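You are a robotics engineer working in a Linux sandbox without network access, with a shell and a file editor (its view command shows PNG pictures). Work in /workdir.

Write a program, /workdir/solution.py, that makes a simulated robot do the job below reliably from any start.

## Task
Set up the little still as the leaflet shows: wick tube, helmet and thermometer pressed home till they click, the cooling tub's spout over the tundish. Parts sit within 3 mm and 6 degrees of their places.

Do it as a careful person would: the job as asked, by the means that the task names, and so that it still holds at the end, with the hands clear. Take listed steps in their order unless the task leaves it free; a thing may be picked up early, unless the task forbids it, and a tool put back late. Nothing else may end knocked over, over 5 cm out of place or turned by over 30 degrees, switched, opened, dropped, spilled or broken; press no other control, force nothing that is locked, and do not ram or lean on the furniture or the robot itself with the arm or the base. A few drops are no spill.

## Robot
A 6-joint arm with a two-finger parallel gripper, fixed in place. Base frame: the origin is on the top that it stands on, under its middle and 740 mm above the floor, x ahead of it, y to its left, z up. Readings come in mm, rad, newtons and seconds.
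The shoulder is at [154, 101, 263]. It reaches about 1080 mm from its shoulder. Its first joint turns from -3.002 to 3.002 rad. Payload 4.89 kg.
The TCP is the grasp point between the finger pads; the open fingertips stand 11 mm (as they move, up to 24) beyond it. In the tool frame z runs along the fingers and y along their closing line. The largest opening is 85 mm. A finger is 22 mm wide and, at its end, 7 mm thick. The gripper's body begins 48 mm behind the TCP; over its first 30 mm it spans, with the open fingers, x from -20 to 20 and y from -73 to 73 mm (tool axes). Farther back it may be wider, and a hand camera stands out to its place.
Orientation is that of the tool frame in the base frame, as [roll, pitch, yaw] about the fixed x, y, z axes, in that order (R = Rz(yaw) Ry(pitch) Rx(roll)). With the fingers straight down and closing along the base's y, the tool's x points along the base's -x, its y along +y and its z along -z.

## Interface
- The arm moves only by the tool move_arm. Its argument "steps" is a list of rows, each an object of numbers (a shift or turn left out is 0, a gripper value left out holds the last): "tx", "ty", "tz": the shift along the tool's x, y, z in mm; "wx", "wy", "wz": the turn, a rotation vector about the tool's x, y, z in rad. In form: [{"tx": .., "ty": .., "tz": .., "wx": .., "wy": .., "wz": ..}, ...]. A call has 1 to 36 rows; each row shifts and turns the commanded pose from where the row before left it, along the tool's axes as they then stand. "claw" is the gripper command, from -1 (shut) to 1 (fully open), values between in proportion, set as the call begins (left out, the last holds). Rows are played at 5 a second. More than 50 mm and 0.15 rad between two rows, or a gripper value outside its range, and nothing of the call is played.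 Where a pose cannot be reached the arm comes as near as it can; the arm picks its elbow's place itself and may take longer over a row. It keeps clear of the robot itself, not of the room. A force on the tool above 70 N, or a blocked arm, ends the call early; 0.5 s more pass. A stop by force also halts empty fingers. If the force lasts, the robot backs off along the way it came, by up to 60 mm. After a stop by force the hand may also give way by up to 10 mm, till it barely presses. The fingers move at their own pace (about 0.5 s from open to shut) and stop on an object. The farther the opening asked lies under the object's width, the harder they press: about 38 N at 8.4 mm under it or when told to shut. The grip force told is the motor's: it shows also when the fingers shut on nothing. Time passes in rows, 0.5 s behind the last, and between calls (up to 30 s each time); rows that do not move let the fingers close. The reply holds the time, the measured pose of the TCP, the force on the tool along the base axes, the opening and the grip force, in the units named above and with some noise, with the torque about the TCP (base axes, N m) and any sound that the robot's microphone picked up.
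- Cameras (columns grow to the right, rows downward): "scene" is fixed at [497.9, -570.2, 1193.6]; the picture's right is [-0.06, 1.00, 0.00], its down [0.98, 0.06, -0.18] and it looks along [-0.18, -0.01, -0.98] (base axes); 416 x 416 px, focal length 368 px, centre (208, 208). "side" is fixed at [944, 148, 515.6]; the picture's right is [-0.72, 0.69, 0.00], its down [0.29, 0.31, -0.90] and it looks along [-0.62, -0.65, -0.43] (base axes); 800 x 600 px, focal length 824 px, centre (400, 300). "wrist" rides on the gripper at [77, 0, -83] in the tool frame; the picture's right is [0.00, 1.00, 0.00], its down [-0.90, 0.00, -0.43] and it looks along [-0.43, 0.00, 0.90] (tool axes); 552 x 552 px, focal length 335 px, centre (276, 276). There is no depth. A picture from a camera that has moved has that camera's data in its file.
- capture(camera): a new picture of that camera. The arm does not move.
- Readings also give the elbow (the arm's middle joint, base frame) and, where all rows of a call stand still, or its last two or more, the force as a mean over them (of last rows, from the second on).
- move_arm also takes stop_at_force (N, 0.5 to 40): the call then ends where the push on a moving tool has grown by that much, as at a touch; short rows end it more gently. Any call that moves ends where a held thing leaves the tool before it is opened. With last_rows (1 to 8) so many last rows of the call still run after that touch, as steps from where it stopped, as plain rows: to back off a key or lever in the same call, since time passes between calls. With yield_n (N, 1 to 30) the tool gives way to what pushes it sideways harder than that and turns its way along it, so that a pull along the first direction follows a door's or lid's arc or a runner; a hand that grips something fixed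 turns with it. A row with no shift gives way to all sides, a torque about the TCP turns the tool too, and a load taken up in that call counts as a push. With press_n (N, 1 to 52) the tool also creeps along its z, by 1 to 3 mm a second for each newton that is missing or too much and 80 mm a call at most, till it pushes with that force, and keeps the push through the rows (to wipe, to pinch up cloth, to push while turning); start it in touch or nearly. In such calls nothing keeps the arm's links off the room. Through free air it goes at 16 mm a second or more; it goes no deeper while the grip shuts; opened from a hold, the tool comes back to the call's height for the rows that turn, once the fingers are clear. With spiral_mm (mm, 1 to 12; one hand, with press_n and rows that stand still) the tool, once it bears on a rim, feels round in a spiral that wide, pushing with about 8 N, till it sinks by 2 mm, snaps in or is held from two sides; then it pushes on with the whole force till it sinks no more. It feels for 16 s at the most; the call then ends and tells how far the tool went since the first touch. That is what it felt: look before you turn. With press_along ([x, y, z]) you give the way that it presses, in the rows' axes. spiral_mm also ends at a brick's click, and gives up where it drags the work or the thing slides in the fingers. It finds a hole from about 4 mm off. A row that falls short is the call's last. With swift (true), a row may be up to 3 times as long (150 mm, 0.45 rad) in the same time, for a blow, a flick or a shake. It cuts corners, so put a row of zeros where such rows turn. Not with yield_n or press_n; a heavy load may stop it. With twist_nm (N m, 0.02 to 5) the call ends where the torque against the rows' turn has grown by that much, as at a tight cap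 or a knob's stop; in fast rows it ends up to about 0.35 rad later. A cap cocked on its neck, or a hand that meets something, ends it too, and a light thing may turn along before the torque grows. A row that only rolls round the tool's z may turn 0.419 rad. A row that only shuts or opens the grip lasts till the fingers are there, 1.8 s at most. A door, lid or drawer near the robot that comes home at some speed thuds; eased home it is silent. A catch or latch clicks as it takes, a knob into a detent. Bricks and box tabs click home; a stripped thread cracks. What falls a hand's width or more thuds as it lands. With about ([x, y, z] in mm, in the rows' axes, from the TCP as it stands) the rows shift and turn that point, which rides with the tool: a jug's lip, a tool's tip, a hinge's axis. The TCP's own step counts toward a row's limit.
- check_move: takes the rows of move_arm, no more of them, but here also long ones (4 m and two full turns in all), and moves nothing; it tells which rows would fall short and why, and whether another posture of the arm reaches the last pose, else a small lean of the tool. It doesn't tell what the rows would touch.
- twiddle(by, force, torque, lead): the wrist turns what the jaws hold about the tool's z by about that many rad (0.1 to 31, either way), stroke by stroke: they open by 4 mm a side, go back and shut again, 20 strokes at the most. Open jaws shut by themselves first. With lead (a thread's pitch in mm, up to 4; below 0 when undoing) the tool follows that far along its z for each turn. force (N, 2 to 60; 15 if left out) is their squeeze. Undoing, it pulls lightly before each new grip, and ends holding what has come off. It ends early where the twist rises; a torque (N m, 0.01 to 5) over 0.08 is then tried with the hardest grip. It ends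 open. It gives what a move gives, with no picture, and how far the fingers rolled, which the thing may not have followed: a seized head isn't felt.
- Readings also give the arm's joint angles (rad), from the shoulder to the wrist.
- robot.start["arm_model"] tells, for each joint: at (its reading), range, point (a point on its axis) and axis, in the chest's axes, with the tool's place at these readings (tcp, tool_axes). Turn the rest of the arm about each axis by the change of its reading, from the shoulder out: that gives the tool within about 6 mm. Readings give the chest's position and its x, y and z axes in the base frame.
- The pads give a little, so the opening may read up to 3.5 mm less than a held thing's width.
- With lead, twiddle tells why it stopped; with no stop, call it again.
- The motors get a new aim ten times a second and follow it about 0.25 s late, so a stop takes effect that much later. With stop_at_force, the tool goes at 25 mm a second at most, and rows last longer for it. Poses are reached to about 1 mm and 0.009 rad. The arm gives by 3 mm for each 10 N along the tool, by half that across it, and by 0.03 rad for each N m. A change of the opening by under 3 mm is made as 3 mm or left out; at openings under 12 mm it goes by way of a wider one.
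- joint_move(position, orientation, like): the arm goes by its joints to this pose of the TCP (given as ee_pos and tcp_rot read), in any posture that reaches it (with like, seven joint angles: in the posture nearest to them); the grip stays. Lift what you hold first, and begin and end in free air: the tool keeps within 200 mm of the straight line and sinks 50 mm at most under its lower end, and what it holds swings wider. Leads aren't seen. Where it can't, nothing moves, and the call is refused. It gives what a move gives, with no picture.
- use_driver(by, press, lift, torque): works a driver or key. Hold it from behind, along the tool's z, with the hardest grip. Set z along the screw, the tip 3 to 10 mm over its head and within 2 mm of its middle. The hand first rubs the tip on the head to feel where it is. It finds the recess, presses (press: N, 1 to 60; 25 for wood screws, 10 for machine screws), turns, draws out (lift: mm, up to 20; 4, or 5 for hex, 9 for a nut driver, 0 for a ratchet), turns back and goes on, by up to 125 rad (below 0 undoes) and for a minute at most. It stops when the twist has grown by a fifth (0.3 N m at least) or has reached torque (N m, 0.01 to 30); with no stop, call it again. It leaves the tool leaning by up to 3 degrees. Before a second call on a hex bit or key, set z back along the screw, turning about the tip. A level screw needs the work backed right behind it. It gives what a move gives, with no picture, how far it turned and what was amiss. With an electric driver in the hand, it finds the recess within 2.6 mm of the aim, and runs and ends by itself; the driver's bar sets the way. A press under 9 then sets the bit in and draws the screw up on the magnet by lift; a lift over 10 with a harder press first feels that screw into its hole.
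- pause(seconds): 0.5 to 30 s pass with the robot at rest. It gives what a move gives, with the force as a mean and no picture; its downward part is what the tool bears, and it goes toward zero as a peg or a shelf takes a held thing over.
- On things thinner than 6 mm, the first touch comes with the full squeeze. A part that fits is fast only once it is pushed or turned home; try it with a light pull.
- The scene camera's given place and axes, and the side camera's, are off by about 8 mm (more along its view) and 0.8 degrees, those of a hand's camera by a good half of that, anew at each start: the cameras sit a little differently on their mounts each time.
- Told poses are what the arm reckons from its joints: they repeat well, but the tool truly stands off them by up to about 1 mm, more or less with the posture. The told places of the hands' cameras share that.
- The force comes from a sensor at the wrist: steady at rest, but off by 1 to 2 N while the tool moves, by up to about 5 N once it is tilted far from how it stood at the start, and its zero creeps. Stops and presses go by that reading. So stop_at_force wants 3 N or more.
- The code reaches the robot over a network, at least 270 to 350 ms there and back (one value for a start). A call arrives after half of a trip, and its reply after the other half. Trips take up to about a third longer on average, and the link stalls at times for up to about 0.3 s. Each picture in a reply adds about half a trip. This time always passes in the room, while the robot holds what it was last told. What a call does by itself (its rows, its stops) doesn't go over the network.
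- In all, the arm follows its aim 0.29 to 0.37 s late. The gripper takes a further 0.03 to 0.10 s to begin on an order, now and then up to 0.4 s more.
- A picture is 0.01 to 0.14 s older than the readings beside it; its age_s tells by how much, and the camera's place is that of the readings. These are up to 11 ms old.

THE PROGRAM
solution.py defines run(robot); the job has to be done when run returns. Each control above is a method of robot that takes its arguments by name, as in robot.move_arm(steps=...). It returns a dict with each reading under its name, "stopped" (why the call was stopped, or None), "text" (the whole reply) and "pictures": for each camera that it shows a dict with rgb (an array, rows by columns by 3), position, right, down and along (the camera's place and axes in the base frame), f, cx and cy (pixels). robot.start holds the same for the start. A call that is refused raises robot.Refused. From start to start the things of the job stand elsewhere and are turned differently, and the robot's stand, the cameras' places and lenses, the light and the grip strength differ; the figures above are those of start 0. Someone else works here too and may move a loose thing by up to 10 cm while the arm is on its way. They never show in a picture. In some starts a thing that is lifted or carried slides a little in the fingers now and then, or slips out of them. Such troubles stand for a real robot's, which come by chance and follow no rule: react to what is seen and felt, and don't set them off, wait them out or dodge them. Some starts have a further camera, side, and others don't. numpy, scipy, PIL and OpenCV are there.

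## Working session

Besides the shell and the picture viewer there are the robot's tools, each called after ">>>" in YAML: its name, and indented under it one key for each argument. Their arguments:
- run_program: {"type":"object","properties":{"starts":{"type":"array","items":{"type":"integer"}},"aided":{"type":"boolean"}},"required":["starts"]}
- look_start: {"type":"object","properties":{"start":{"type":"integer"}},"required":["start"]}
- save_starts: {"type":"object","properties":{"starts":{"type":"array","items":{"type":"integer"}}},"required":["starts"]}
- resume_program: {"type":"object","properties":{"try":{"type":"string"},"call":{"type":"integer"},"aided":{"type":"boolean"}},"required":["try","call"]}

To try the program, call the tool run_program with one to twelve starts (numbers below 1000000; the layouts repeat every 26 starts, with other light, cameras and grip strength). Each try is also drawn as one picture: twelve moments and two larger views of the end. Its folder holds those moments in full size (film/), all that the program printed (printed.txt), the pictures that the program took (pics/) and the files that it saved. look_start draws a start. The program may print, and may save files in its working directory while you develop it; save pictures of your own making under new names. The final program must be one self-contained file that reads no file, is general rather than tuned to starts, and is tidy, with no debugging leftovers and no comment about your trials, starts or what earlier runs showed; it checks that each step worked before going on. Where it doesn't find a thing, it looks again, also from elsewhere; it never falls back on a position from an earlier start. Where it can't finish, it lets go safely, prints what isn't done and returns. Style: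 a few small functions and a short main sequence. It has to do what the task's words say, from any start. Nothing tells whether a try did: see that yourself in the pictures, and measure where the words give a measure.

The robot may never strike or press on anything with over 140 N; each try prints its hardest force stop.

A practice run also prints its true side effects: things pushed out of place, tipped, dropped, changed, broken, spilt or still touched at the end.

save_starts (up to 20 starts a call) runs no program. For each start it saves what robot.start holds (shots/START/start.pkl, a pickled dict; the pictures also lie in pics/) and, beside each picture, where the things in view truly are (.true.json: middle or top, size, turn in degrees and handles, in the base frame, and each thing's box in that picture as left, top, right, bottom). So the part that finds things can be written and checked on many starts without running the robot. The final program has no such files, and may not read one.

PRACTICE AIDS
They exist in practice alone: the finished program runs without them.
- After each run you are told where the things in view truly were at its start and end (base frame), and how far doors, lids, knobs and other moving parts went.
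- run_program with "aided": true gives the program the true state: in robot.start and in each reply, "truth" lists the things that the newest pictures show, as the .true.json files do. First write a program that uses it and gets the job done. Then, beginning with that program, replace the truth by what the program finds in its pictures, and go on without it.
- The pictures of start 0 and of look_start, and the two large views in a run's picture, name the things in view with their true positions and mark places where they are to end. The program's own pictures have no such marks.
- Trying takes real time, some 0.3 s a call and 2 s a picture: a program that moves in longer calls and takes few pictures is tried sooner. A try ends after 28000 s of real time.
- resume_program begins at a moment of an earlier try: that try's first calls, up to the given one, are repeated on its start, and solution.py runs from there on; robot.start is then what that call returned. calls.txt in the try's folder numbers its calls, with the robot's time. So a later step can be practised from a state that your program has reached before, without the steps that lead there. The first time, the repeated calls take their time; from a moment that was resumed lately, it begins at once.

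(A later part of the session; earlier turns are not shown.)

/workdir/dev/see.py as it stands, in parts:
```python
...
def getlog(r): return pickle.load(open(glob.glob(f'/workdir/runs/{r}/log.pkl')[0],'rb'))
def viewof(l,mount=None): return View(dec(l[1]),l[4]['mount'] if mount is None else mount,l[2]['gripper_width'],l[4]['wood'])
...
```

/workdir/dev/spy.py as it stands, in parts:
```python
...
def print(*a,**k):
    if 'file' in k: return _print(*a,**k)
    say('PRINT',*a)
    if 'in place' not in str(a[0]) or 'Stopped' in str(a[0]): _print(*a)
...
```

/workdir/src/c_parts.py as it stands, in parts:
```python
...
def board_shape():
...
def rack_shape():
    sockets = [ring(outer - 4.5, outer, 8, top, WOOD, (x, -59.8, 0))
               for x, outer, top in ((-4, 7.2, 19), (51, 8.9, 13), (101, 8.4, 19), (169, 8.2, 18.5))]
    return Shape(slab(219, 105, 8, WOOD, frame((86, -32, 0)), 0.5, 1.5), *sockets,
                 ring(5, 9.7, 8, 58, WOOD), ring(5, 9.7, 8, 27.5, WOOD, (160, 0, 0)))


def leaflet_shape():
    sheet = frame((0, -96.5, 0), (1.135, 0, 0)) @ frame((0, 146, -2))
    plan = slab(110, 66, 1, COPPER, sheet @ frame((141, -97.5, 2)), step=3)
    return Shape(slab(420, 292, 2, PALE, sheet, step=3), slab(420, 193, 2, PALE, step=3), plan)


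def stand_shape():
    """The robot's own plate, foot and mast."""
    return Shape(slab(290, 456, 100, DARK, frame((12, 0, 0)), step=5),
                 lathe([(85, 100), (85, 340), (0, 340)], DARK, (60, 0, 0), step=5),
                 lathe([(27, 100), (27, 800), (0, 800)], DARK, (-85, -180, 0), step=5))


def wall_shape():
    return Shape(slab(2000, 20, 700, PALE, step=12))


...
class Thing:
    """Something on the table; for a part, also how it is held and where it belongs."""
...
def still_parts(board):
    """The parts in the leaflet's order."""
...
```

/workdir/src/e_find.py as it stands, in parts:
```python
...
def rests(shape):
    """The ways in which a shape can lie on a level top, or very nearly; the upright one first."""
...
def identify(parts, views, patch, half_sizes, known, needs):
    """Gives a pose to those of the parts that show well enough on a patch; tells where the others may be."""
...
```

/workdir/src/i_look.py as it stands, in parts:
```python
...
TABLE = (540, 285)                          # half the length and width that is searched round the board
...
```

```bash
cd /workdir; cat src/j_job.py dev/spy.py dev/see.py dev/lib.py dev/build.sh
```

```text
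# ---------------------------------------------------------------- putting the still together

def take(arm, part, plan, views):
    """Goes to a part, making sure up to the last that it is there, grips it and lifts it."""
    planned, grasp = part.pose, inverse(part.pose) @ plan.pick
    arm.jaws(plan.width + PLAY)
    arm.travel(backed(plan.pick, HOVER), 1)
    for distance in (HOVER, 0):
        view = arm.look()
        locate(part, view, views, arm.others(part))
        views, pick = [*views, view], part.nearest(part.pose, planned) @ grasp
        if max(np.divide(apart(pick, plan.pick), (5, 0.2))) > 1:
            raise Trouble("it has moved")
        arm.settle(backed(pick, distance))
        if distance and arm.feel(pick, 6, 5):
            raise Trouble("something is in the fingers' way")
    arm.grip(part, plan.width)
    arm.in_hand[1, 3] = (inverse(pick) @ part.pose)[1, 3]
    arm.shift(UP * plan.lift)


def check_hold(arm, view):
    """Measures how the load has slid or swung between the pads."""
    part, tool = arm.load, arm.tool
    across, closing, along = tool[:3, :3].T
    down = unit(closing * closing[2] - UP)
    lever = part.middle - apply(tool, (0, 0, fingertip(arm.opening) - 8))
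    turns = [0.03 * np.r_[np.cross(axis, lever), axis] for axis in (closing, across, along)]
    freedoms = np.array([np.r_[way, 0, 0, 0] for way in (down, np.cross(down, closing), closing)] + turns)
    pose = fit(part.shape, part.pose, [view], freedoms, spans=(8, 6, 4, 3, 2, 1.5, 1, 1), count=500, hold=(10, 400, 400, 40, 200, 40))
    if agreement(part.shape, pose, [view], [])[0] < 0.15:
        raise Trouble("it does not lie in the fingers as it should")
    part.pose, arm.in_hand = pose, inverse(tool) @ pose


def sight_mouth(thing, mouth, radius, views, others):
    """Shifts a thing so that the portion round a point of it suits the views."""
    portion = thing.shape.portion(lambda points: np.linalg.norm(points - mouth, axis=1) < radius)
    thing.pose = fit(portion, thing.pose, views, ON_TABLE[:2], others, count=400, hold=20)


def aim(arm, part):
    """From over the seat, finds the tool's pose that puts the load into it."""
    view = arm.look()
    check_hold(arm, view)
    sight_mouth(part.base, part.seat + UP * part.entry, 22 + part.shape.half[1], [view], arm.others(part.base))
    if part.bridges_to:
        sight_mouth(part.bridges_to, 2 * part.bridges_to.shape.middle, 25, [view], arm.others(part.bridges_to))
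    return part.nearest(part.home, part.pose) @ inverse(arm.in_hand)


def lower(arm, part, drop):
    """Feels the load down into its seat, round a spiral if it bears on a rim; tells whether it is in."""
    arm.settle(raised(drop, part.entry + 4), 0.2)
    if not arm.feel(raised(drop, -6), 7, 2):
        raise Trouble("there is nothing where its seat should be")
    if arm.tool[2, 3] - drop[2, 3] > part.slack:
        arm.play([np.eye(4)] * 6, press_n=12, spiral_mm=4, press_along=[float(-z) for z in arm.tool[2, :3]])
    return arm.tool[2, 3] - drop[2, 3] <= part.slack


def press(arm, unloaded):
    """Pushes straight down, harder and harder, till it clicks; then eases off."""
    for _ in range(14):
        push = arm.force - unloaded
        if arm.clicked or push[2] > 52:
            break
        arm.shift((*0.08 * push[:2], -2.2))
    for _ in range(4):
        push = arm.force - unloaded
        if push[2] < 6:
            break
        arm.shift((*0.08 * push[:2], 0.15 * push[2]))


def put(arm, part, plan):
    """Carries the load to its seat and leaves it there, pressed home if it is to click."""
    arm.travel(raised(plan.drop, part.entry + ABOVE), 1)
    for _ in range(3):
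        drop = aim(arm, part)
        unloaded, arm.heard = arm.force, ""
        if lower(arm, part, drop):
            if part.clicks:
                press(arm, unloaded)
            if not part.clicks or arm.clicked or arm.tool[2, 3] - drop[2, 3] < part.slack / 2:
                part.pose = drop @ arm.in_hand
                return arm.release()
        arm.shift(UP * (drop[2, 3] + part.entry + ABOVE - arm.tool[2, 3]))
    raise Trouble("it does not go into its seat")


def push_home(arm, part):
    """Presses on a part's top with the shut fingertips."""
    top = apply(part.pose, UP * 2 * part.shape.middle[2])
    tools = [frame(top) @ spin(turn) @ pitch(np.pi) @ frame((0, 0, -fingertip(0))) for turn in np.radians(np.arange(0, 360, 15))]
    tool, _ = cheapest(tools, [arm.awkwardness(tool) for tool in tools], lambda tool: access_cost(tool, 0, arm.others(part), 25), 40)
    if tool is None:
        raise Trouble("there is no way to press on it")
    arm.jaws(0)
    arm.travel(raised(tool, 25), 0.3)
    unloaded = arm.force
    if arm.feel(raised(tool, -5), 7, 2):
        press(arm, unloaded)
    arm.shift(UP * HOVER)
    arm.jaws(WIDE)


def misfit(arm, part):
    """Looks at a part in its seat from two sides; tells how far off it is, in shares of what is allowed."""
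    others, home = arm.others(part), part.nearest(part.home, part.pose)
    crown = UP * 2 * part.shape.middle[2] if not part.bridges_to else part.shape.middle
    views = [arm.look()]
    views.append(arm.look_at(apply(home, crown), 140 + part.shape.reach, views, subject=part))
    part.pose = fit(part.shape, turned(part.shape, home, views, others), views, TWISTS, others, count=500, hold=(0, 0, 0, 30, 30, 0))
    if agreement(part.shape, part.pose, views, others)[0] < 0.2:
        raise Trouble("it is not in its seat")
    home = part.nearest(part.home, part.pose)
    return max(np.linalg.norm(part.middle - apply(home, part.shape.middle)) / 2.4, apart(part.pose, home)[1] / 0.07), views


def set_down(arm, drop):
    """Puts the load down gently, the tool at about this pose, and lets go of it."""
    arm.travel(raised(drop, arm.load.entry + ABOVE))
    arm.feel(raised(drop, -6), 6, 2)
    arm.release()


def let_go(arm, plan):
    """Frees the hand after a mishap; a load goes back to where it was taken from."""
    with suppress(Trouble):
        if arm.load:
            set_down(arm, plan.pick)
            return
    with suppress(Trouble):
        if arm.load:
            arm.feel(raised(arm.tool, -arm.tool[2, 3]), 6)
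        arm.release()


def install(arm, part, board, spots):
    """Puts one part in its place, trying again after a mishap."""
    for attempt in range(8):
        plan = None
        try:
            views = study(arm, part, board) if attempt or part.pose is None or tilt_of(part.pose) > 0.1 else []
            plan = plan_move(part, part.likenesses(part.home), part.entry, arm.others(part), arm.awkwardness)
            if plan is None:
                plan = plan_regrip(part, spots, arm.others(part), arm.awkwardness)
                take(arm, part, plan, views)
                set_down(arm, plan.drop)
                continue
            take(arm, part, plan, views)
            put(arm, part, plan)
            if part.clicks and not arm.clicked:
                push_home(arm, part)
            off, views = misfit(arm, part)
            if arm.clicked if part.clicks else off < 1 + 0.15 * attempt:
                crown = UP * (part.shape.middle[2] + part.shape.half[2])
                part.pose = frame(apply(part.pose, crown) - crown) @ spin(heading(part.pose[:3, 0]))
                sight_mouth(part, crown, 12 + 1.2 * part.shape.half[1], views, arm.others(part))
                return
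            raise Trouble("it does not sit right")
        except Trouble as trouble:
            print(f"{part.name}: {trouble}")
            arm.shunned += [plan.pick, plan.drop] if plan else []
            let_go(arm, plan)
    raise Trouble(f"the {part.name} could not be put in place")


def run(robot):
    board, rack = Thing("base board", board_shape(), top=16), Thing("rack", rack_shape(), top=8)
    leaflet, wall = Thing("leaflet", leaflet_shape()), Thing("wall", wall_shape())
    parts = still_parts(board)
    arm = Arm(robot, [*parts, board, rack, leaflet, wall, Thing("stand", stand_shape(), pose=np.eye(4))])
    try:
        find_everything(arm, board, rack, leaflet, wall, parts)
        spots = [part.middle * (1, 1, 0) for part in parts if part.pose is not None]
        while parts:
            install(arm, parts[0], board, sorted(spots, key=lambda spot: np.linalg.norm(spot - board.middle)))
            print(f"{parts.pop(0).name}: in place")
    except Trouble as trouble:
        print(f"Stopped, as {trouble}. Not done: {', '.join(part.name for part in parts)}.")


import pickle,time,sys,traceback
np.set_printoptions(precision=1,suppress=True,linewidth=200,legacy='1.25')
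LOG=[]; TXT=open('trace.txt','w'); S=None; STOP=None
def say(*a): print(f'#{S.n}',*a,file=TXT,flush=True)
def stack():
    f=sys._getframe(2); out=[]; part=''
    while f:
        n=f.f_code.co_name
        if n in ('install',): part=f.f_locals['part'].name
        if n not in ('look','wrapped','run','<module>','play','<genexpr>') and f.f_globals is globals(): out.append(n)
        f=f.f_back
    return part+':'+'<'.join(o for o in out if o!='install')
class Spy:
    def __init__(s,r): s.r=r; s.start=r.start; s.Refused=r.Refused; s.truth={t['name'].split()[-1]:t for t in r.start.get('truth',[])}; s.last=r.start; s.n=0; s.arm=None
    def move_arm(s,**k):
        s.n+=1; s.last=r=s.r.move_arm(**k)
        if (r['stopped'] and 'as was asked' not in r['stopped']) or 'press_n' in k or 'heard' in r['text']: say('   MOVE',stack(),[a for a in k if a not in('steps','press_along')],' | '.join(l.split(';')[0] for l in r['text'].split('\n') if not l.startswith(('chest','joint','elbow','tcp_rot','time','ee_pos','torque','grip_f','mean'))))
        return r
    def capture(s,**k):
        s.n+=1; c=s.r.capture(**k)
        for t in c.get('truth',[]):
            n=t['name'].split()[-1]; o=s.truth.get(n); s.truth[n]=t
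            if o and np.linalg.norm(np.subtract(o['centre'],t['centre']))>3 and not (s.cur and tn(s.cur)==n and not stack().count('take')): say('   TRUTH MOVED',n,o['centre'],t['centre'],t['tilt'])
        for p in c['pictures'].values():
            p=dict(p); p['rgb']=cv2.imencode('.jpg',p['rgb'],[1,93,cv2.IMWRITE_JPEG_SAMPLING_FACTOR,cv2.IMWRITE_JPEG_SAMPLING_FACTOR_444])[1]
            a=s.arm; LOG.append((stack(),p,{k:v for k,v in s.last.items() if k!='pictures'},c.get('truth'),dict(n=s.n,mount=a.mount,wood=a.wood,load=a.load and a.load.name,poses={t.name:t.pose for t in a.things})))
        return c
    cur=None
def tn(p): return {'wick tube':'tube','swan neck':'pipe','base board':'board'}.get(p.name,p.name)
def terr(p):
    t=S.truth.get(tn(p))
    if t is None or p.pose is None: return 'none' if p.pose is None else f'{p.middle} tilt {np.degrees(tilt_of(p.pose)):.0f}'
    h=apply(p.pose,p.shape.hull); c=p.middle if p.name not in('worm',) else p.middle
    y=''
    if p.fold!=ROUND and t['tilt']<10: y=f" yaw {np.degrees(wrap(heading(p.pose[:3,0])-np.radians(t['yaw']-90*(p.name=='tub')),2*np.pi/p.fold)):.1f}"
    return f"err {c-t['centre']} tilt {np.degrees(tilt_of(p.pose)):.1f}/{t['tilt']}{y}"
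def hook(name,after,before=None):
    f=globals()[name]
    def wrapped(*a,**k):
        b=before(*a) if before else None; t0=time.process_time()
        try: r=f(*a,**k)
        except Trouble as e: say(' ',name,'TROUBLE',e); raise
        m=after(r,b,*a)
        if m is not None: say(' ',name,m,*([f'{time.process_time()-t0:.0f}s'] if time.process_time()-t0>8 else []))
        return r
    globals()[name]=wrapped
class Quit(BaseException): pass
def _inst(arm,part,*a):
    S.cur=part; say('==',part.name,S.last['time'])
    if STOP==part.name: raise Quit
def _fe(r,b,arm,board,rack,leaf,wall,parts):
    for p in parts: say('    ',p.name,terr(p))
    t=S.truth.get('leaflet'); return f"mount {arm.mount[:3,3]} board {board.pose[:2,3]} leaflet {leaf.pose[:2,3]} {t and t['centre']} rack {rack.pose is not None and (inverse(board.pose)@rack.pose)[:3,3]}"
_init=Arm.__init__
def _i(s,*a): _init(s,*a); S.arm=s
Arm.__init__=_i
hook('install',lambda *a:None,_inst); hook('find_everything',_fe)
hook('find_board',lambda v,b,arm,board,sc:f"{agreement(board.shape,board.pose,[v],[])[0]:.2f} {board.pose[:2,3]}")
hook('combed',lambda r,b,*a:f"{r[0]:.2f}")
hook('calibrate_on',lambda V,b,arm,board,h:f"{agreement(board.shape,board.pose,V,[])[0]:.2f}")
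hook('survey',lambda V,b,*a:len(V))
hook('identify',lambda r,b,parts,views,*a:f"found {[(p.name,round(agreement(p.shape,p.pose,best_views(views,p.middle),S.arm.others(p))[0],2)) for p in b if p.pose is not None]} missing {[p.name for p in parts if p.pose is None]}",lambda parts,*a:[p for p in parts if p.pose is None])
hook('locate',lambda r,b,p,v,e,o:f"{agreement(p.shape,p.pose,[v],o)[0]:.2f} moved {p.pose[:3,3]-b[:3,3]} {terr(p)}",lambda p,*a:p.pose)
hook('plan_move',lambda r,b,p,*a:r and f"cost {r.cost:.1f} w {r.width} lift {r.lift} lean {np.degrees(np.pi-tilt_of(r.pick)):.0f}/{np.degrees(np.pi-tilt_of(r.drop)):.0f} at {r.pick[:3,3]}")
hook('plan_regrip',lambda *a:'')
hook('take',lambda r,b,arm,*a:f"width {arm.opening} F {arm.force}")
hook('check_hold',lambda r,b,arm,v:f"{agreement(arm.load.shape,arm.load.pose,[v],[])[0]:.2f} d {(arm.in_hand-b)[:3,3]} {np.degrees(b[:3,:3]@turn_between(b,arm.in_hand))} {terr(arm.load)}",lambda arm,v:arm.in_hand.copy())
hook('sight_mouth',lambda r,b,t,*a:f"{t.name} {(t.pose-b)[:2,3]}",lambda t,*a:t.pose)
hook('lower',lambda r,b,arm,p,drop:f"{r} {(arm.tool-drop)[:3,3]}")
hook('press',lambda r,b,arm,u:f"clicked {arm.clicked} sank {(arm.tool-b[0])[:3,3]} calls {S.n-b[1]} F {arm.force-u}",lambda arm,u:(arm.tool,S.n))
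hook('misfit',lambda r,b,arm,p:f"{r[0]:.2f} score {agreement(p.shape,p.pose,r[1],arm.others(p))[0]:.2f} d {p.middle-apply(p.nearest(p.home,p.pose),p.shape.middle)} {terr(p)}")
for _n in ('put','push_home','set_down','search','study','let_go'): hook(_n,(lambda *a:None) if _n=='put' else (lambda *a:''))
_run=run; _print=print
def print(*a,**k):
    if 'file' in k: return _print(*a,**k)
    say('PRINT',*a)
    if 'in place' not in str(a[0]) or 'Stopped' in str(a[0]): _print(*a)
def run(robot):
    global S
    S=Spy(robot)
    try: _run(S)
    except Quit: pass
    except Exception: say(traceback.format_exc()); raise
    finally: pickle.dump(LOG,open('log.pkl','wb')); pickle.dump({t.name:t.pose for t in S.arm.things},open('poses.pkl','wb')); say('END',S.last['time'],time.process_time())
# see.py run/start pattern [cols size] : sheet of the logged pictures whose tag matches
exec(open('/workdir/dev/bundle.py').read())
import re
def getlog(r): return pickle.load(open(glob.glob(f'/workdir/runs/{r}/log.pkl')[0],'rb'))
def viewof(l,mount=None): return View(dec(l[1]),l[4]['mount'] if mount is None else mount,l[2]['gripper_width'],l[4]['wood'])
if __name__=='__main__':
    L=getlog(sys.argv[1]); ims=[]; cols=int(sys.argv[3]) if len(sys.argv)>3 else 3; size=int(sys.argv[4]) if len(sys.argv)>4 else 552
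    for l in L:
        tag=f"#{l[4]['n']} {l[0]}"
        if re.search(sys.argv[2],tag): ims.append(label(cv2.resize(np.ascontiguousarray(dec(l[1])['rgb'][...,::-1]),(size,size),interpolation=cv2.INTER_AREA),tag[:60]))
    print(len(ims)); sheet('see',ims[:24],cols)
import pickle,sys,glob,time,json
for _f in sorted(glob.glob('/workdir/src/*.py')): exec(compile(open(_f).read(),_f,'exec'))
def dec(p):
    p=dict(p)
    if p['rgb'].ndim<3: p['rgb']=cv2.imdecode(p['rgb'],1)
    return p
def toolof(r):
    T=np.eye(4); T[:3,:3]=Rotation.from_euler('xyz',r['tcp_rot']).as_matrix(); T[:3,3]=r['ee_pos']; return T
def crop(view,items,size=400,pad=1.15,centre=None,h=None,others=()):
    """items: [(shape,pose)]"""
    sh,po=items[0] if items else (None,None)
    c=view.project(apply(po,sh.middle)) if centre is None else np.array(centre,float)
    if h is None: h=max(12,sh.reach*view.scale(apply(po,sh.middle))*pad)
    k=size/2/h
    M=np.array([[k,0,size/2-k*c[0]],[0,k,size/2-k*c[1]]])
    im=np.ascontiguousarray(cv2.warpAffine(view.rgb,M,(size,size),flags=cv2.INTER_CUBIC)[...,::-1])
    for sh,po in items:
        pts,_=view.outline(sh,po,others,int(300+sh.reach*4))
        for u in (view.project(pts)-c)*k+size/2: cv2.circle(im,tuple(np.round(u).astype(int)),1,(255,255,0),-1 if size>300 else 0) if size>300 else cv2.line(im,tuple(np.round(u).astype(int)),tuple(np.round(u).astype(int)),(255,255,0))
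    return im
def sheet(name,ims,cols):
    ims=list(ims)
    while len(ims)%cols: ims.append(ims[0]*0)
    cv2.imwrite(f'/workdir/view/{name}.png',np.vstack([np.hstack(ims[i:i+cols]) for i in range(0,len(ims),cols)]))
def label(im,t): cv2.putText(im,t,(3,14),0,0.45,(0,0,0),3); cv2.putText(im,t,(3,14),0,0.45,(0,255,255),1); return im
#!/bin/bash
# build.sh [extra files]: concatenates src/*.py (+extras) into solution.py
cd /workdir; cat src/*.py "$@" | python -c "import sys; open('solution.py','w').write(sys.stdin.read().rstrip()+'\n')"; python -m py_compile solution.py && wc -l solution.py
```

```bash
cd /workdir
cut -c1-210 runs/014_start41/trace.txt
```

```text
#2   find_board 0.52 [ 251.2 -561. ]
#4   combed 0.36
#14   calibrate_on 0.61
#35   survey 10
#35   identify found [('burner', 0.58), ('wick tube', 0.48), ('trivet', 0.58), ('boiler', 0.69), ('sieve', 0.65), ('helmet', 0.7), ('flask', 0.69), ('tundish', 0.56), ('tub', 0.63), ('thermometer', 0.6)] missin
#41   identify found [('worm', 0.38)] missing []
#41      burner err [ 1.2 -1.6 -0.5] tilt 0.0/0
#41      wick tube err [ 1.4 -0.6 -0.5] tilt 0.0/0
#41      trivet err [ 0.5 -1.1  0. ] tilt 0.0/0 yaw -0.2
#41      boiler err [ 0.6 -1.2  0. ] tilt 0.0/0
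#41      sieve err [ 1.6 -2.3 -0.5] tilt 0.0/0
#41      helmet err [ 0.9 -1.3  0. ] tilt 0.0/0
#41      flask err [ 1.4 -2.1  0. ] tilt 0.0/0
#41      tundish err [ 1.8 -1.1 -0.4] tilt 0.0/0
#41      tub err [ 2.  -1.5  0. ] tilt 0.0/0 yaw -0.7
#41      worm err [ 0.7 -1.5  0. ] tilt 0.0/0
#41      swan neck err [ 0.9 -1.  -0.7] tilt 0.0/0 yaw 0.0
#41      thermometer err [ 2.7 -0.7  0. ] tilt 0.0/0
#41   find_everything mount [ 3.6  2.4 -0.4] board [ 253.6 -558.8] leaflet [ -41.3 -918.9] [-39.0, -918.0, 133.0] rack [228.   73.9   0. ] 134s
#41 == burner 130.3
#41   plan_move cost 4.7 w 44 lift 14 lean 0/0 at [ 434.2 -822.6   30.8]
#47   locate 0.61 moved [-0.6  0.6  0. ] err [ 0.7 -1.  -0.5] tilt 0.0/0
#53   locate 0.54 moved [-0.1 -0.1  0. ] err [ 0.5 -1.1 -0.5] tilt 0.0/0
#59   take width 44.1 F [-0.2  0.  -0.8]
#63   check_hold 0.36 d [-0.   0.1 -0.1] [ 0. -0. -0.] err [ 0.8 -0.6 -0.4] tilt 0.7/1
#63   sight_mouth base board [-0.2  0. ]
#68   lower True [-0.1  0.2 -0. ]
#73   misfit 0.40 score 0.52 d [ 0.8 -0.1  0.4] err [ 2.1 -0.3 -0.1] tilt 0.1/0
#73   sight_mouth burner [-0. -0.]
#73 PRINT burner: in place
#73 == wick tube 209.1
#73   plan_move cost 8.8 w 16 lift 14 lean 0/0 at [ 329.4 -179.6   33.1] 30s
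#78   locate 0.63 moved [-0.5  1.   0. ] err [ 0.9  0.4 -0.5] tilt 0.0/0
#84   locate 0.71 moved [0.4 0.  0. ] err [ 1.3  0.4 -0.5] tilt 0.0/0
#90   take width 16.1 F [ 0.4  0.5 -0.7]
#95   check_hold TROUBLE it does not lie in the fingers as it should
#95   put TROUBLE it does not lie in the fingers as it should
#95 PRINT wick tube: it does not lie in the fingers as it should
#101   set_down 
#101   let_go 
#105   locate 0.63 moved [-0.4  0.8  0. ] err [ 0.4  0.5 -1. ] tilt 0.2/0
#105   study 
#105   plan_move cost 9.6 w 16 lift 17 lean 0/0 at [ 328.3 -178.5   32.6] 29s
#108   locate 0.57 moved [-0.2 -0.2  0. ] err [ 0.2  0.3 -1. ] tilt 0.2/0
#114   locate 0.68 moved [-0.3  0.   0. ] err [-0.1  0.4 -1. ] tilt 0.2/0
#120   take width 15.7 F [ 0.3  0.6 -0.7]
#125   check_hold 0.66 d [-0.1  0.1 -0.7] [-0.  -0.1  0. ] err [-0.1  0.2  0.5] tilt 0.1/0
#125   sight_mouth burner [-1.2  0.3]
#130   lower True [0.3 0.1 1. ]
#135    MOVE wick tube:follow<shift<press<put [] wrist_force: [-1.0, 5.5, 22.9] | gripper_width: 15.7 | heard: snap
#139   press clicked True sank [-0.3  0.2 -1.1] calls 9 F [ 1.4 -1.2  4.6]
#145   misfit 0.75 score 0.56 d [ 0.8 -1.4 -0.8] err [ 1.7 -1.4 -0.9] tilt 0.1/0
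#145   sight_mouth wick tube [-0. -0.]
#145 PRINT wick tube: in place
#145 == trivet 429.4
#145   plan_move cost 3.4 w 14.5 lift 14 lean 30/30 at [  224.4 -1004.9    78.4]
#149   locate 0.51 moved [1.6 0.6 0. ] err [ 2.  -0.5  0. ] tilt 0.0/0 yaw -0.2
#155   locate 0.48 moved [0.1 0.2 0. ] err [ 2.1 -0.3  0. ] tilt 0.0/0 yaw -0.2
#161   take width 13.6 F [-0.2  1.  -1.7]
#168   check_hold 0.23 d [-0.3 -0.1 -0.1] [ 0.1 -0.1 -0.1] err [ 0.9 -0.   0.2] tilt 0.1/0 yaw -1.2
#168   sight_mouth base board [ 1.  -0.1]
#173   lower True [-0.1  0.2  0.3]
#178   misfit 0.27 score 0.48 d [ 0.6 -0.  -0. ] err [ 1.9 -1.3 -0. ] tilt 0.3/0 yaw -0.4
#178   sight_mouth trivet [-0. -0.]
#178 PRINT trivet: in place
#178 == boiler 507.1
#178   plan_move cost 0.8 w 56 lift 14 lean 0/0 at [ 243.6 -806.2   78.6]
#181   locate 0.67 moved [0.4 1.3 0. ] err [1.1 0.1 0. ] tilt 0.0/0
#187   locate 0.56 moved [0.2 0.2 0. ] err [1.2 0.3 0. ] tilt 0.0/0
#193   take width 55.6 F [ 0.3  0.1 -3.8]
#198   check_hold 0.49 d [ 0.1  0.  -0.2] [0.  0.1 0. ] err [ 1.4 -0.4  0.4] tilt 0.1/0
#198   sight_mouth trivet [-0.2  0.1]
#203   lower True [0.1 0.  0.2]
#208   misfit 0.12 score 0.60 d [-0.3 -0.1 -0.1] err [ 0.5 -0.2 -0.1] tilt 0.3/0
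#208   sight_mouth boiler [0.  0.1]
#208 PRINT boiler: in place
#208 == sieve 570.1
#208   plan_move cost 3.5 w 12 lift 14 lean 0/0 at [ 428.6 -539.3   45.2]
#212   locate 0.64 moved [0.3 1.3 0. ] err [ 1.9 -1.  -0.5] tilt 0.0/0
#218    TRUTH MOVED sieve [427.0, -537.0, 16.0] [463.0, -448.0, 16.0] 0
#218   locate TROUBLE it is not where it was
#218   take TROUBLE it is not where it was
#218 PRINT sieve: it is not where it was
#219   let_go 
#224   locate TROUBLE it is not where it was
#232   identify found [('sieve', 0.66)] missing []
#232   search 
#236   locate 0.61 moved [0.  0.4 0. ] err [ 1.9 -0.1 -0.5] tilt 0.0/0
#236   study 
#236   plan_move cost 4.3 w 12 lift 14 lean 0/0 at [ 464.9 -448.1   45.2]
#239   locate 0.66 moved [ 0.3 -0.2  0. ] err [ 2.3 -0.3 -0.5] tilt 0.0/0
#245   locate 0.58 moved [ 0.1 -0.1  0. ] err [ 2.4 -0.5 -0.5] tilt 0.0/0
#251   take width 11.5 F [ 0.6  0.3 -1.3]
#255   check_hold 0.61 d [-0.   0.   0.3] [-0.  -0.1  0. ] err [1.7 0.  0. ] tilt 0.3/0
#255   sight_mouth boiler [0.2 0.1]
#260   lower True [-0.   0.6 -0.2]
#265   misfit 0.17 score 0.47 d [ 0.1 -0.2  0.3] err [ 1.7 -0.1  0.7] tilt 0.2/0
#265   sight_mouth sieve [ 0.1 -0.2]
#265 PRINT sieve: in place
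#265 == helmet 719.2
#265   plan_move cost 4.0 w 20 lift 14 lean 30/30 at [ 314.  -968.8   78.6]
#268   locate 0.70 moved [1.2 0.3 0. ] err [ 2.1 -1.   0. ] tilt 0.0/0
#274   locate 0.59 moved [ 0.  -0.2  0. ] err [ 2.2 -1.2  0. ] tilt 0.0/0
#280   take width 19.6 F [ 0.1  1.  -1.1]
#284   check_hold 0.31 d [-0.1  0.2 -0.2] [-0.1 -0.   0.2] err [ 0.8 -1.2  0.1] tilt 0.7/1
#284   sight_mouth boiler [ 0.1 -0. ]
#289   lower True [0.3 0.1 1.2]
#295    MOVE helmet:follow<shift<press<put [] wrist_force: [-1.1, 0.7, 22.8] | gripper_width: 19.6 | heard: snap
#299   press clicked True sank [-0.5 -0.4 -1.3] calls 10 F [-0.5  0.4  5.2]
#304   misfit 0.64 score 0.52 d [0.4 1.4 0.4] err [1.2 0.4 0.3] tilt 0.6/0
#304   sight_mouth helmet [-0. -0.]
#304 PRINT helmet: in place
#304 == flask 802.5
#304   plan_move cost 3.2 w 36 lift 14 lean 15/15 at [ 429.2 -617.1   34.4]
#307   locate 0.75 moved [-1.1  1.6  0. ] err [ 0.3 -0.5  0. ] tilt 0.0/0
#313   locate 0.60 moved [-0.1  0.2  0. ] err [ 0.2 -0.4  0. ] tilt 0.0/0
#319   take width 35.3 F [ 0.8  0.3 -1.3]
#323   check_hold 0.55 d [-0.  -0.1  0. ] [ 0.  -0.1  0. ] err [ 0.3 -0.2  0.2] tilt 0.4/0
#323   sight_mouth base board [0.  0.3]
#329    MOVE flask:lower<put ['press_n', 'spiral_mm'] wrist_force: [1.6, 0.6, 0.4] | gripper_width: 35.3 | the tool went since the first touch: [-2.8, 1.6, -4.8] | stopped in row 5: it sank and bears again, or 
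#329   lower True [-2.9  1.5  0.1]
#336   misfit 0.83 score 0.55 d [-1.9 -0.1  0.7] err [ 1.2 -1.4  0.7] tilt 0.1/0
#336   sight_mouth flask [ 0. -0.]
#336 PRINT flask: in place
#336 == tundish 879.7
#336   plan_move cost 2.1 w 30 lift 14 lean 15/15 at [ 400.9 -146.3   39.3]
#340   locate 0.62 moved [-0.8 -0.4  0. ] err [ 0.9 -1.4 -0.4] tilt 0.0/0
#346   locate 0.60 moved [0.1 0.1 0. ] err [ 1.  -1.3 -0.4] tilt 0.0/0
#352   take width 29.7 F [ 0.7 -0.2 -0.9]
#357   check_hold 0.30 d [-0.   0.  -0.1] [ 0. -0.  0.] err [-0.1 -0.2 -0.1] tilt 0.2/1
#357   sight_mouth flask [-0.4 -0.2]
#362   lower True [-0.1  0.1  0.6]
#368   misfit 0.29 score 0.50 d [-0.1 -0.2  0.7] err [ 0.7 -1.8  0.9] tilt 0.3/4
#368   sight_mouth tundish [ 0.1 -0. ]
#368 PRINT tundish: in place
#368 == tub 950.9
#368   plan_move cost 1.1 w 58 lift 14 lean 0/0 at [ 422.8 -363.    63.1]
#371   locate 0.48 moved [-0.7  1.7  0. ] err [ 1.2 -0.1  0. ] tilt 0.0/0 yaw 0.0
#377   locate 0.50 moved [0.4 0.3 0. ] err [1.6 0.3 0. ] tilt 0.0/0 yaw -0.2
#383   take width 58.1 F [ 0.2 -0.2 -2.5]
#388   check_hold 0.26 d [-0.  -0.  -0.1] [ 0.  -0.  -0.1] err [-0.5  0.   0.3] tilt 0.3/0 yaw 0.3
#388   sight_mouth base board [-0.3 -0.1]
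#394    MOVE tub:lower<put ['press_n', 'spiral_mm'] wrist_force: [-5.2, -8.5, 4.8] | gripper_width: 58.1 | the tool went since the first touch: [-0.8, 2.9, -0.7]
#394   lower True [-1.8  2.9 -0.1]
#399   misfit 0.57 score 0.53 d [-0.5  1.   0.7] err [ 1.2 -1.2  0.7] tilt 0.3/0 yaw -0.0
#399   sight_mouth tub [-0.1  0. ]
#399 PRINT tub: in place
#399 == worm 1041.7
#399   plan_move cost 2.2 w 20.4 lift 14 lean 0/0 at [ 313.7 -371.5   92.1]
#402   locate 0.35 moved [0.2 1.  0. ] err [ 0.9 -0.6  0. ] tilt 0.0/0
#408   locate 0.44 moved [0.2 0.2 0. ] err [ 1.1 -0.4  0. ] tilt 0.0/0
#414   take width 20.3 F [ 0.9  0.1 -2.1]
#419   check_hold 0.39 d [-0.1  0.  -0.4] [-0. -0.  0.] err [ 0.9 -0.5  0.3] tilt 0.6/1
#419   sight_mouth tub [0.1 1.1]
#424   lower True [-0.2 -0.1 -0.2]
#429   misfit 0.82 score 0.29 d [ 0.2 -0.5 -1.9] err [ 1.4 -0.2 -1.3] tilt 0.2/0
#429   sight_mouth worm [0.1 0. ]
#429 PRINT worm: in place
#429 == swan neck 1113.5
#429   plan_move cost 2.2 w 8.8 lift 35 lean 15/15 at [ 180.9 -272.    95. ]
#432   locate 0.80 moved [ 0.8 -0.9  0. ] err [ 2.  -1.9 -0.7] tilt 0.0/0 yaw -0.2
#435   locate 0.80 moved [-0.3  0.   0. ] err [ 1.8 -1.8 -0.7] tilt 0.0/0 yaw -0.2
#441   take width 8.8 F [ 0.7 -0.2 -2.9]
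#445   check_hold 0.27 d [ 0.  -1.5 -0. ] [-0.2 -0.   1.3] err [ 1.1 -2.5 -0.3] tilt 0.4/1 yaw -1.1
#445   sight_mouth helmet [0. 0.]
#445   sight_mouth worm [ 0.1 -0. ]
#450   lower True [ 0.3 -0.4 -0.9]
#455   misfit 1.19 score 0.57 d [ 0.2 -0.1 -2.9] err [ 1.9 -1.5 -1.9] tilt 0.1/0 yaw -0.8
#455 PRINT swan neck: it does not sit right
#456   let_go 
#461   locate 0.53 moved [-0.   0.2  0. ] err [ 1.  -1.3 -1.9] tilt 0.1/0 yaw -0.1
#461   study 
#461   plan_move cost 4.5 w 8.8 lift 41 lean 15/15 at [ 241.4 -581.   246.2]
#464   locate 0.71 moved [ 0. -4.  0.] err [ 2.2 -5.3 -1.9] tilt 0.1/0 yaw -0.9
#470   locate 0.64 moved [-0.1 -3.3  0. ] err [ 2.1 -8.6 -1.9] tilt 0.1/0 yaw -1.0
#470   take TROUBLE it has moved
#470 PRINT swan neck: it has moved
#471   let_go 
#476   locate 0.61 moved [-2.   5.4  0. ] err [-0.2 -3.2 -1.9] tilt 0.1/0 yaw -0.7
#476   study 
#476   plan_move cost 15.4 w 8.8 lift 41 lean 15/15 at [ 239.9 -590.2  246.2]
#480   locate 0.42 moved [2.4 1.4 0. ] err [ 1.  -1.8 -1.9] tilt 0.1/0 yaw 0.2
#486   locate 0.42 moved [-0.4 -4.4  0. ] err [ 0.6 -6.2 -1.9] tilt 0.1/0 yaw 0.1
#492   take width 8.8 F [ 1.1 -0.3 -2.7]
#494   check_hold 0.50 d [ 0.  -0.6  0. ] [-0.1  0.   0.6] err [ 1.8 -6.6 -3.1] tilt 0.4/1 yaw -0.8
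#494   sight_mouth helmet [0. 0.]
#494   sight_mouth worm [0.1 0. ]
#499   lower True [ 0.  -0.4 -2.6]
#504   misfit 1.02 score 0.62 d [ 0.2 -2.  -1.4] err [ 2.  -2.4 -0.4] tilt 0.1/0 yaw -0.6
#504   sight_mouth swan neck [-0. -0.]
#504 PRINT swan neck: in place
#504 == thermometer 1293.3
#504   plan_move cost 2.0 w 28 lift 14 lean 0/0 at [ 396.7 -221.7   32.9]
#507   locate 0.70 moved [-1.8  1.1  0. ] err [0.9 0.4 0. ] tilt 0.0/0
#513   locate 0.71 moved [0.1 0.3 0. ] err [1.  0.7 0. ] tilt 0.0/0
#519   take width 27.6 F [ 0.8 -0.3 -1. ]
#525   check_hold 0.72 d [-0.1  0.  -0.3] [ 0.  -0.2  0. ] err [0.9 0.1 0.1] tilt 0.3/0
#525   sight_mouth swan neck [-0.6  1.2]
#530   lower True [0.2 0.2 7.3]
#536    MOVE thermometer:follow<shift<press<put [] wrist_force: [1.4, 1.7, 9.8] | gripper_width: 27.6 | heard: snap
#539   press clicked True sank [-0.3 -0.2 -6.2] calls 9 F [ 0.9 -0.7  4.3]
#545   misfit 0.64 score 0.54 d [-0.9  0.5  1.1] err [ 1.1 -0.2 -0.1] tilt 0.3/2
#545   sight_mouth thermometer [-0.  0.]
#545 PRINT thermometer: in place
#545 END 1381.2 285.978445684
```

```bash
cd /workdir; export OMP_NUM_THREADS=1 OPENBLAS_NUM_THREADS=1; python dev/see.py 014_start41 'aim' 4 380; nproc; free -g; ls runs/014_start41 runs/014_start8; du -sh runs
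```

```text
14
1
               total        used        free      shared  buff/cache   available
Mem:               3           0           3           0           0           3
Swap:              0           0           0
runs/014_start41:
calls.txt
film
film.png
log.pkl
pics
poses.pkl
printed.txt
solution.py
trace.txt

runs/014_start8:
pics
printed.txt
solution.py
trace.txt
743M	runs
```

View /workdir/view/see.png

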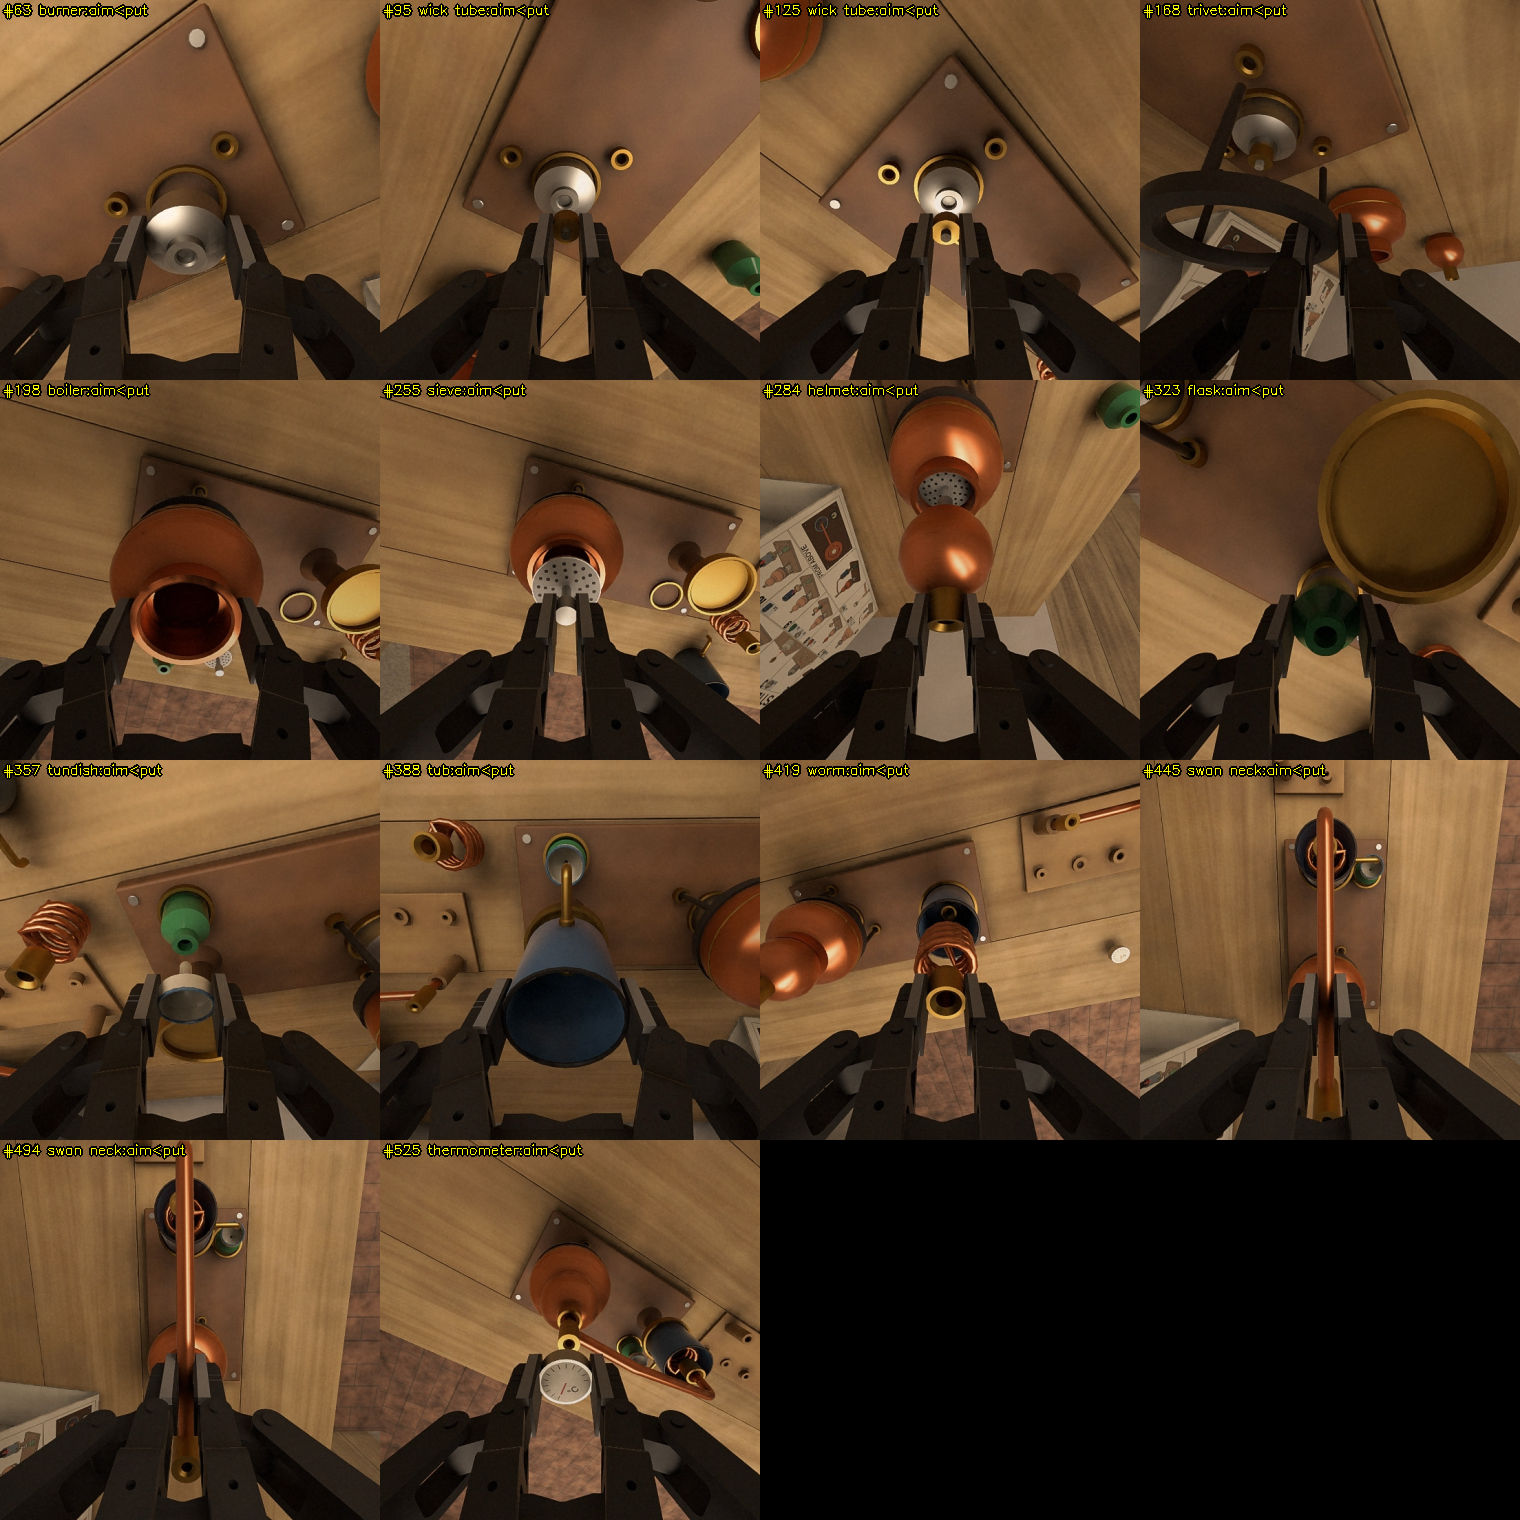

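```bash
cd /workdir; cat runs/014_start8/printed.txt runs/014_start8/trace.txt | cut -c1-200; python -c "import os; print(os.cpu_count(), os.sched_getaffinity(0))"; cat /sys/fs/cgroup/memory.max /sys/fs/cgroup/cpu.max 2>/dev/null; free -m
```

```text
#3   find_board 0.60 [ 300.6 -457.4]
#6   combed 0.45
#16   calibrate_on 0.69
#36   survey 10
2 {0, 1}
               total        used        free      shared  buff/cache   available
Mem:            3984         393        3491          13         319        3591
Swap:              0           0           0
```

```bash
cd /workdir; export OMP_NUM_THREADS=1 OPENBLAS_NUM_THREADS=1; ls runs/014_start41; cat > dev/mem.py <<'E'
exec(open('/workdir/dev/see.py').read().split("if __name__")[0])
import resource,cProfile,pstats
rss=lambda:resource.getrusage(0).ru_maxrss//1024
L=getlog(sys.argv[1]); print('log',rss()); t=time.time()
board, rack = Thing("base board", board_shape(), top=16), Thing("rack", rack_shape(), top=8)
leaflet, wall = Thing("leaflet", leaflet_shape()), Thing("wall", wall_shape())
parts=still_parts(board); stand=Thing("stand", stand_shape(), pose=np.eye(4)); print('shapes',rss(),time.time()-t)
fin=next(l for l in L if l[0].startswith('burner'))[4]
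V=[viewof(l,fin['mount']) for l in L if 'survey<find_ev' in l[0] or 'calibrate_on' in l[0] or 'find_board' in l[0]]; print('views',len(V),rss(),time.time()-t)
for th in (board,rack,leaflet,wall): th.pose=fin['poses'][th.name]
parts[10].pose=fin['poses']['swan neck']
known=[board,rack,leaflet,wall,stand,parts[10]]
pr=cProfile.Profile(); pr.enable()
identify(parts,V,board.pose,TABLE,known,((0.5,4),(0.45,10))); pr.disable(); print('identify',rss(),time.time()-t,[p.name for p in parts if p.pose is None])
pstats.Stats(pr).sort_stats('cumtime').print_stats(16)
E
python dev/mem.py 014_start41 | cut -c1-150
```

```text
calls.txt
film
film.png
log.pkl
pics
poses.pkl
printed.txt
solution.py
trace.txt
log 104
shapes 271 2.4670844078063965
views 15 522 6.016070127487183
identify 935 58.06140732765198 ['worm']
         10573808 function calls in 52.037 seconds

   Ordered by: cumulative time
   List reduced from 228 to 16 due to restriction <16>

   ncalls  tottime  percall  cumtime  percall filename:lineno(function)
        1    0.001    0.001   52.037   52.037 /workdir/src/e_find.py:180(identify)
       13    0.000    0.000   48.316    3.717 /workdir/src/e_find.py:144(all_sightings)
       22    0.027    0.001   48.291    2.195 /workdir/src/e_find.py:131(sightings)
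     2154    1.713    0.001   29.621    0.014 /workdir/src/e_find.py:94(agreement)
    12279    0.386    0.000   18.421    0.002 /workdir/src/d_view.py:126(outline)
      134    0.051    0.000   10.256    0.077 /workdir/src/e_find.py:77(guesses)
    22298    0.238    0.000    9.927    0.000 /workdir/src/d_view.py:120(open_to)
    12279    3.383    0.000    9.897    0.001 /workdir/src/b_model.py:123(outline)
      262    0.025    0.000    9.828    0.038 /workdir/src/d_view.py:200(fit)
    83795    0.202    0.000    8.825    0.000 /workdir/src/d_view.py:113(project)
    59189    5.290    0.000    8.652    0.000 /workdir/src/b_model.py:109(hides)
     2176    4.662    0.002    8.343    0.004 /workdir/src/e_find.py:65(support)
     1059    0.033    0.000    8.185    0.008 /workdir/src/d_view.py:175(edge_pairs)
    22119    1.497    0.000    8.028    0.000 /workdir/src/d_view.py:71(hidden)
     8189    0.105    0.000    6.052    0.001 /workdir/src/d_view.py:135(patches)
   692611    5.773    0.000    5.773    0.000 {method 'reduce' of 'numpy.ufunc' objects}
```

```bash
cd /workdir; export OMP_NUM_THREADS=1 OPENBLAS_NUM_THREADS=1
cp -r src /workdir/dev/src_014
cat > /tmp/m2.py <<'E'
exec(open('/workdir/dev/lib.py').read())
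import resource,tracemalloc
rss=lambda:resource.getrusage(0).ru_maxrss//1024
print(rss()); tracemalloc.start()
for n in 'board rack leaflet stand wall burner wick trivet boiler sieve helmet flask tundish tub worm pipe thermometer'.split():
    tracemalloc.reset_peak(); a=tracemalloc.get_traced_memory()[0]; s=globals()[n+'_shape'](); b,p=tracemalloc.get_traced_memory()
    print(n,len(s.at),s.solid.shape,len(s.cloud),len(s.hull),'kept',(b-a)>>20,'peak',(p-a)>>20,rss(), len(rests(s)) if n not in('board','rack','leaflet','stand','wall') else ''); globals()['k'+n]=s
E
python /tmp/m2.py
```

```text
93
board 47858 (142, 87, 62) 2130 439 kept 13 peak 74 184 
rack 22333 (149, 80, 52) 1543 179 kept 6 peak 50 184 
leaflet 3036 (136, 72, 92) 2282 47 kept 4 peak 72 207 
stand 10831 (62, 88, 142) 2202 119 kept 6 peak 50 207 
wall 1254 (159, 18, 67) 2052 40 kept 1 peak 17 207 
burner 11868 (61, 61, 48) 840 1204 kept 2 peak 15 207 4
wick 4700 (33, 33, 36) 236 700 kept 0 peak 4 207 5
trivet 16024 (117, 117, 87) 1024 1272 kept 8 peak 66 224 25
boiler 79745 (116, 116, 89) 2964 5057 kept 14 peak 93 273 5
sieve 7912 (61, 61, 48) 564 860 kept 1 peak 15 273 3
helmet 32480 (76, 76, 87) 1456 2552 kept 6 peak 38 273 6
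flask 12126 (53, 53, 61) 890 1128 kept 2 peak 14 273 3
tundish 17808 (47, 47, 48) 520 1113 kept 2 peak 12 273 3
tub 44147 (109, 75, 85) 1800 1204 kept 8 peak 54 273 25
worm 24167 (58, 58, 101) 1185 546 kept 5 peak 24 273 35
pipe 12098 (150, 29, 86) 306 400 kept 3 peak 22 273 15
thermometer 9052 (45, 45, 41) 376 876 kept 1 peak 8 273 4
```

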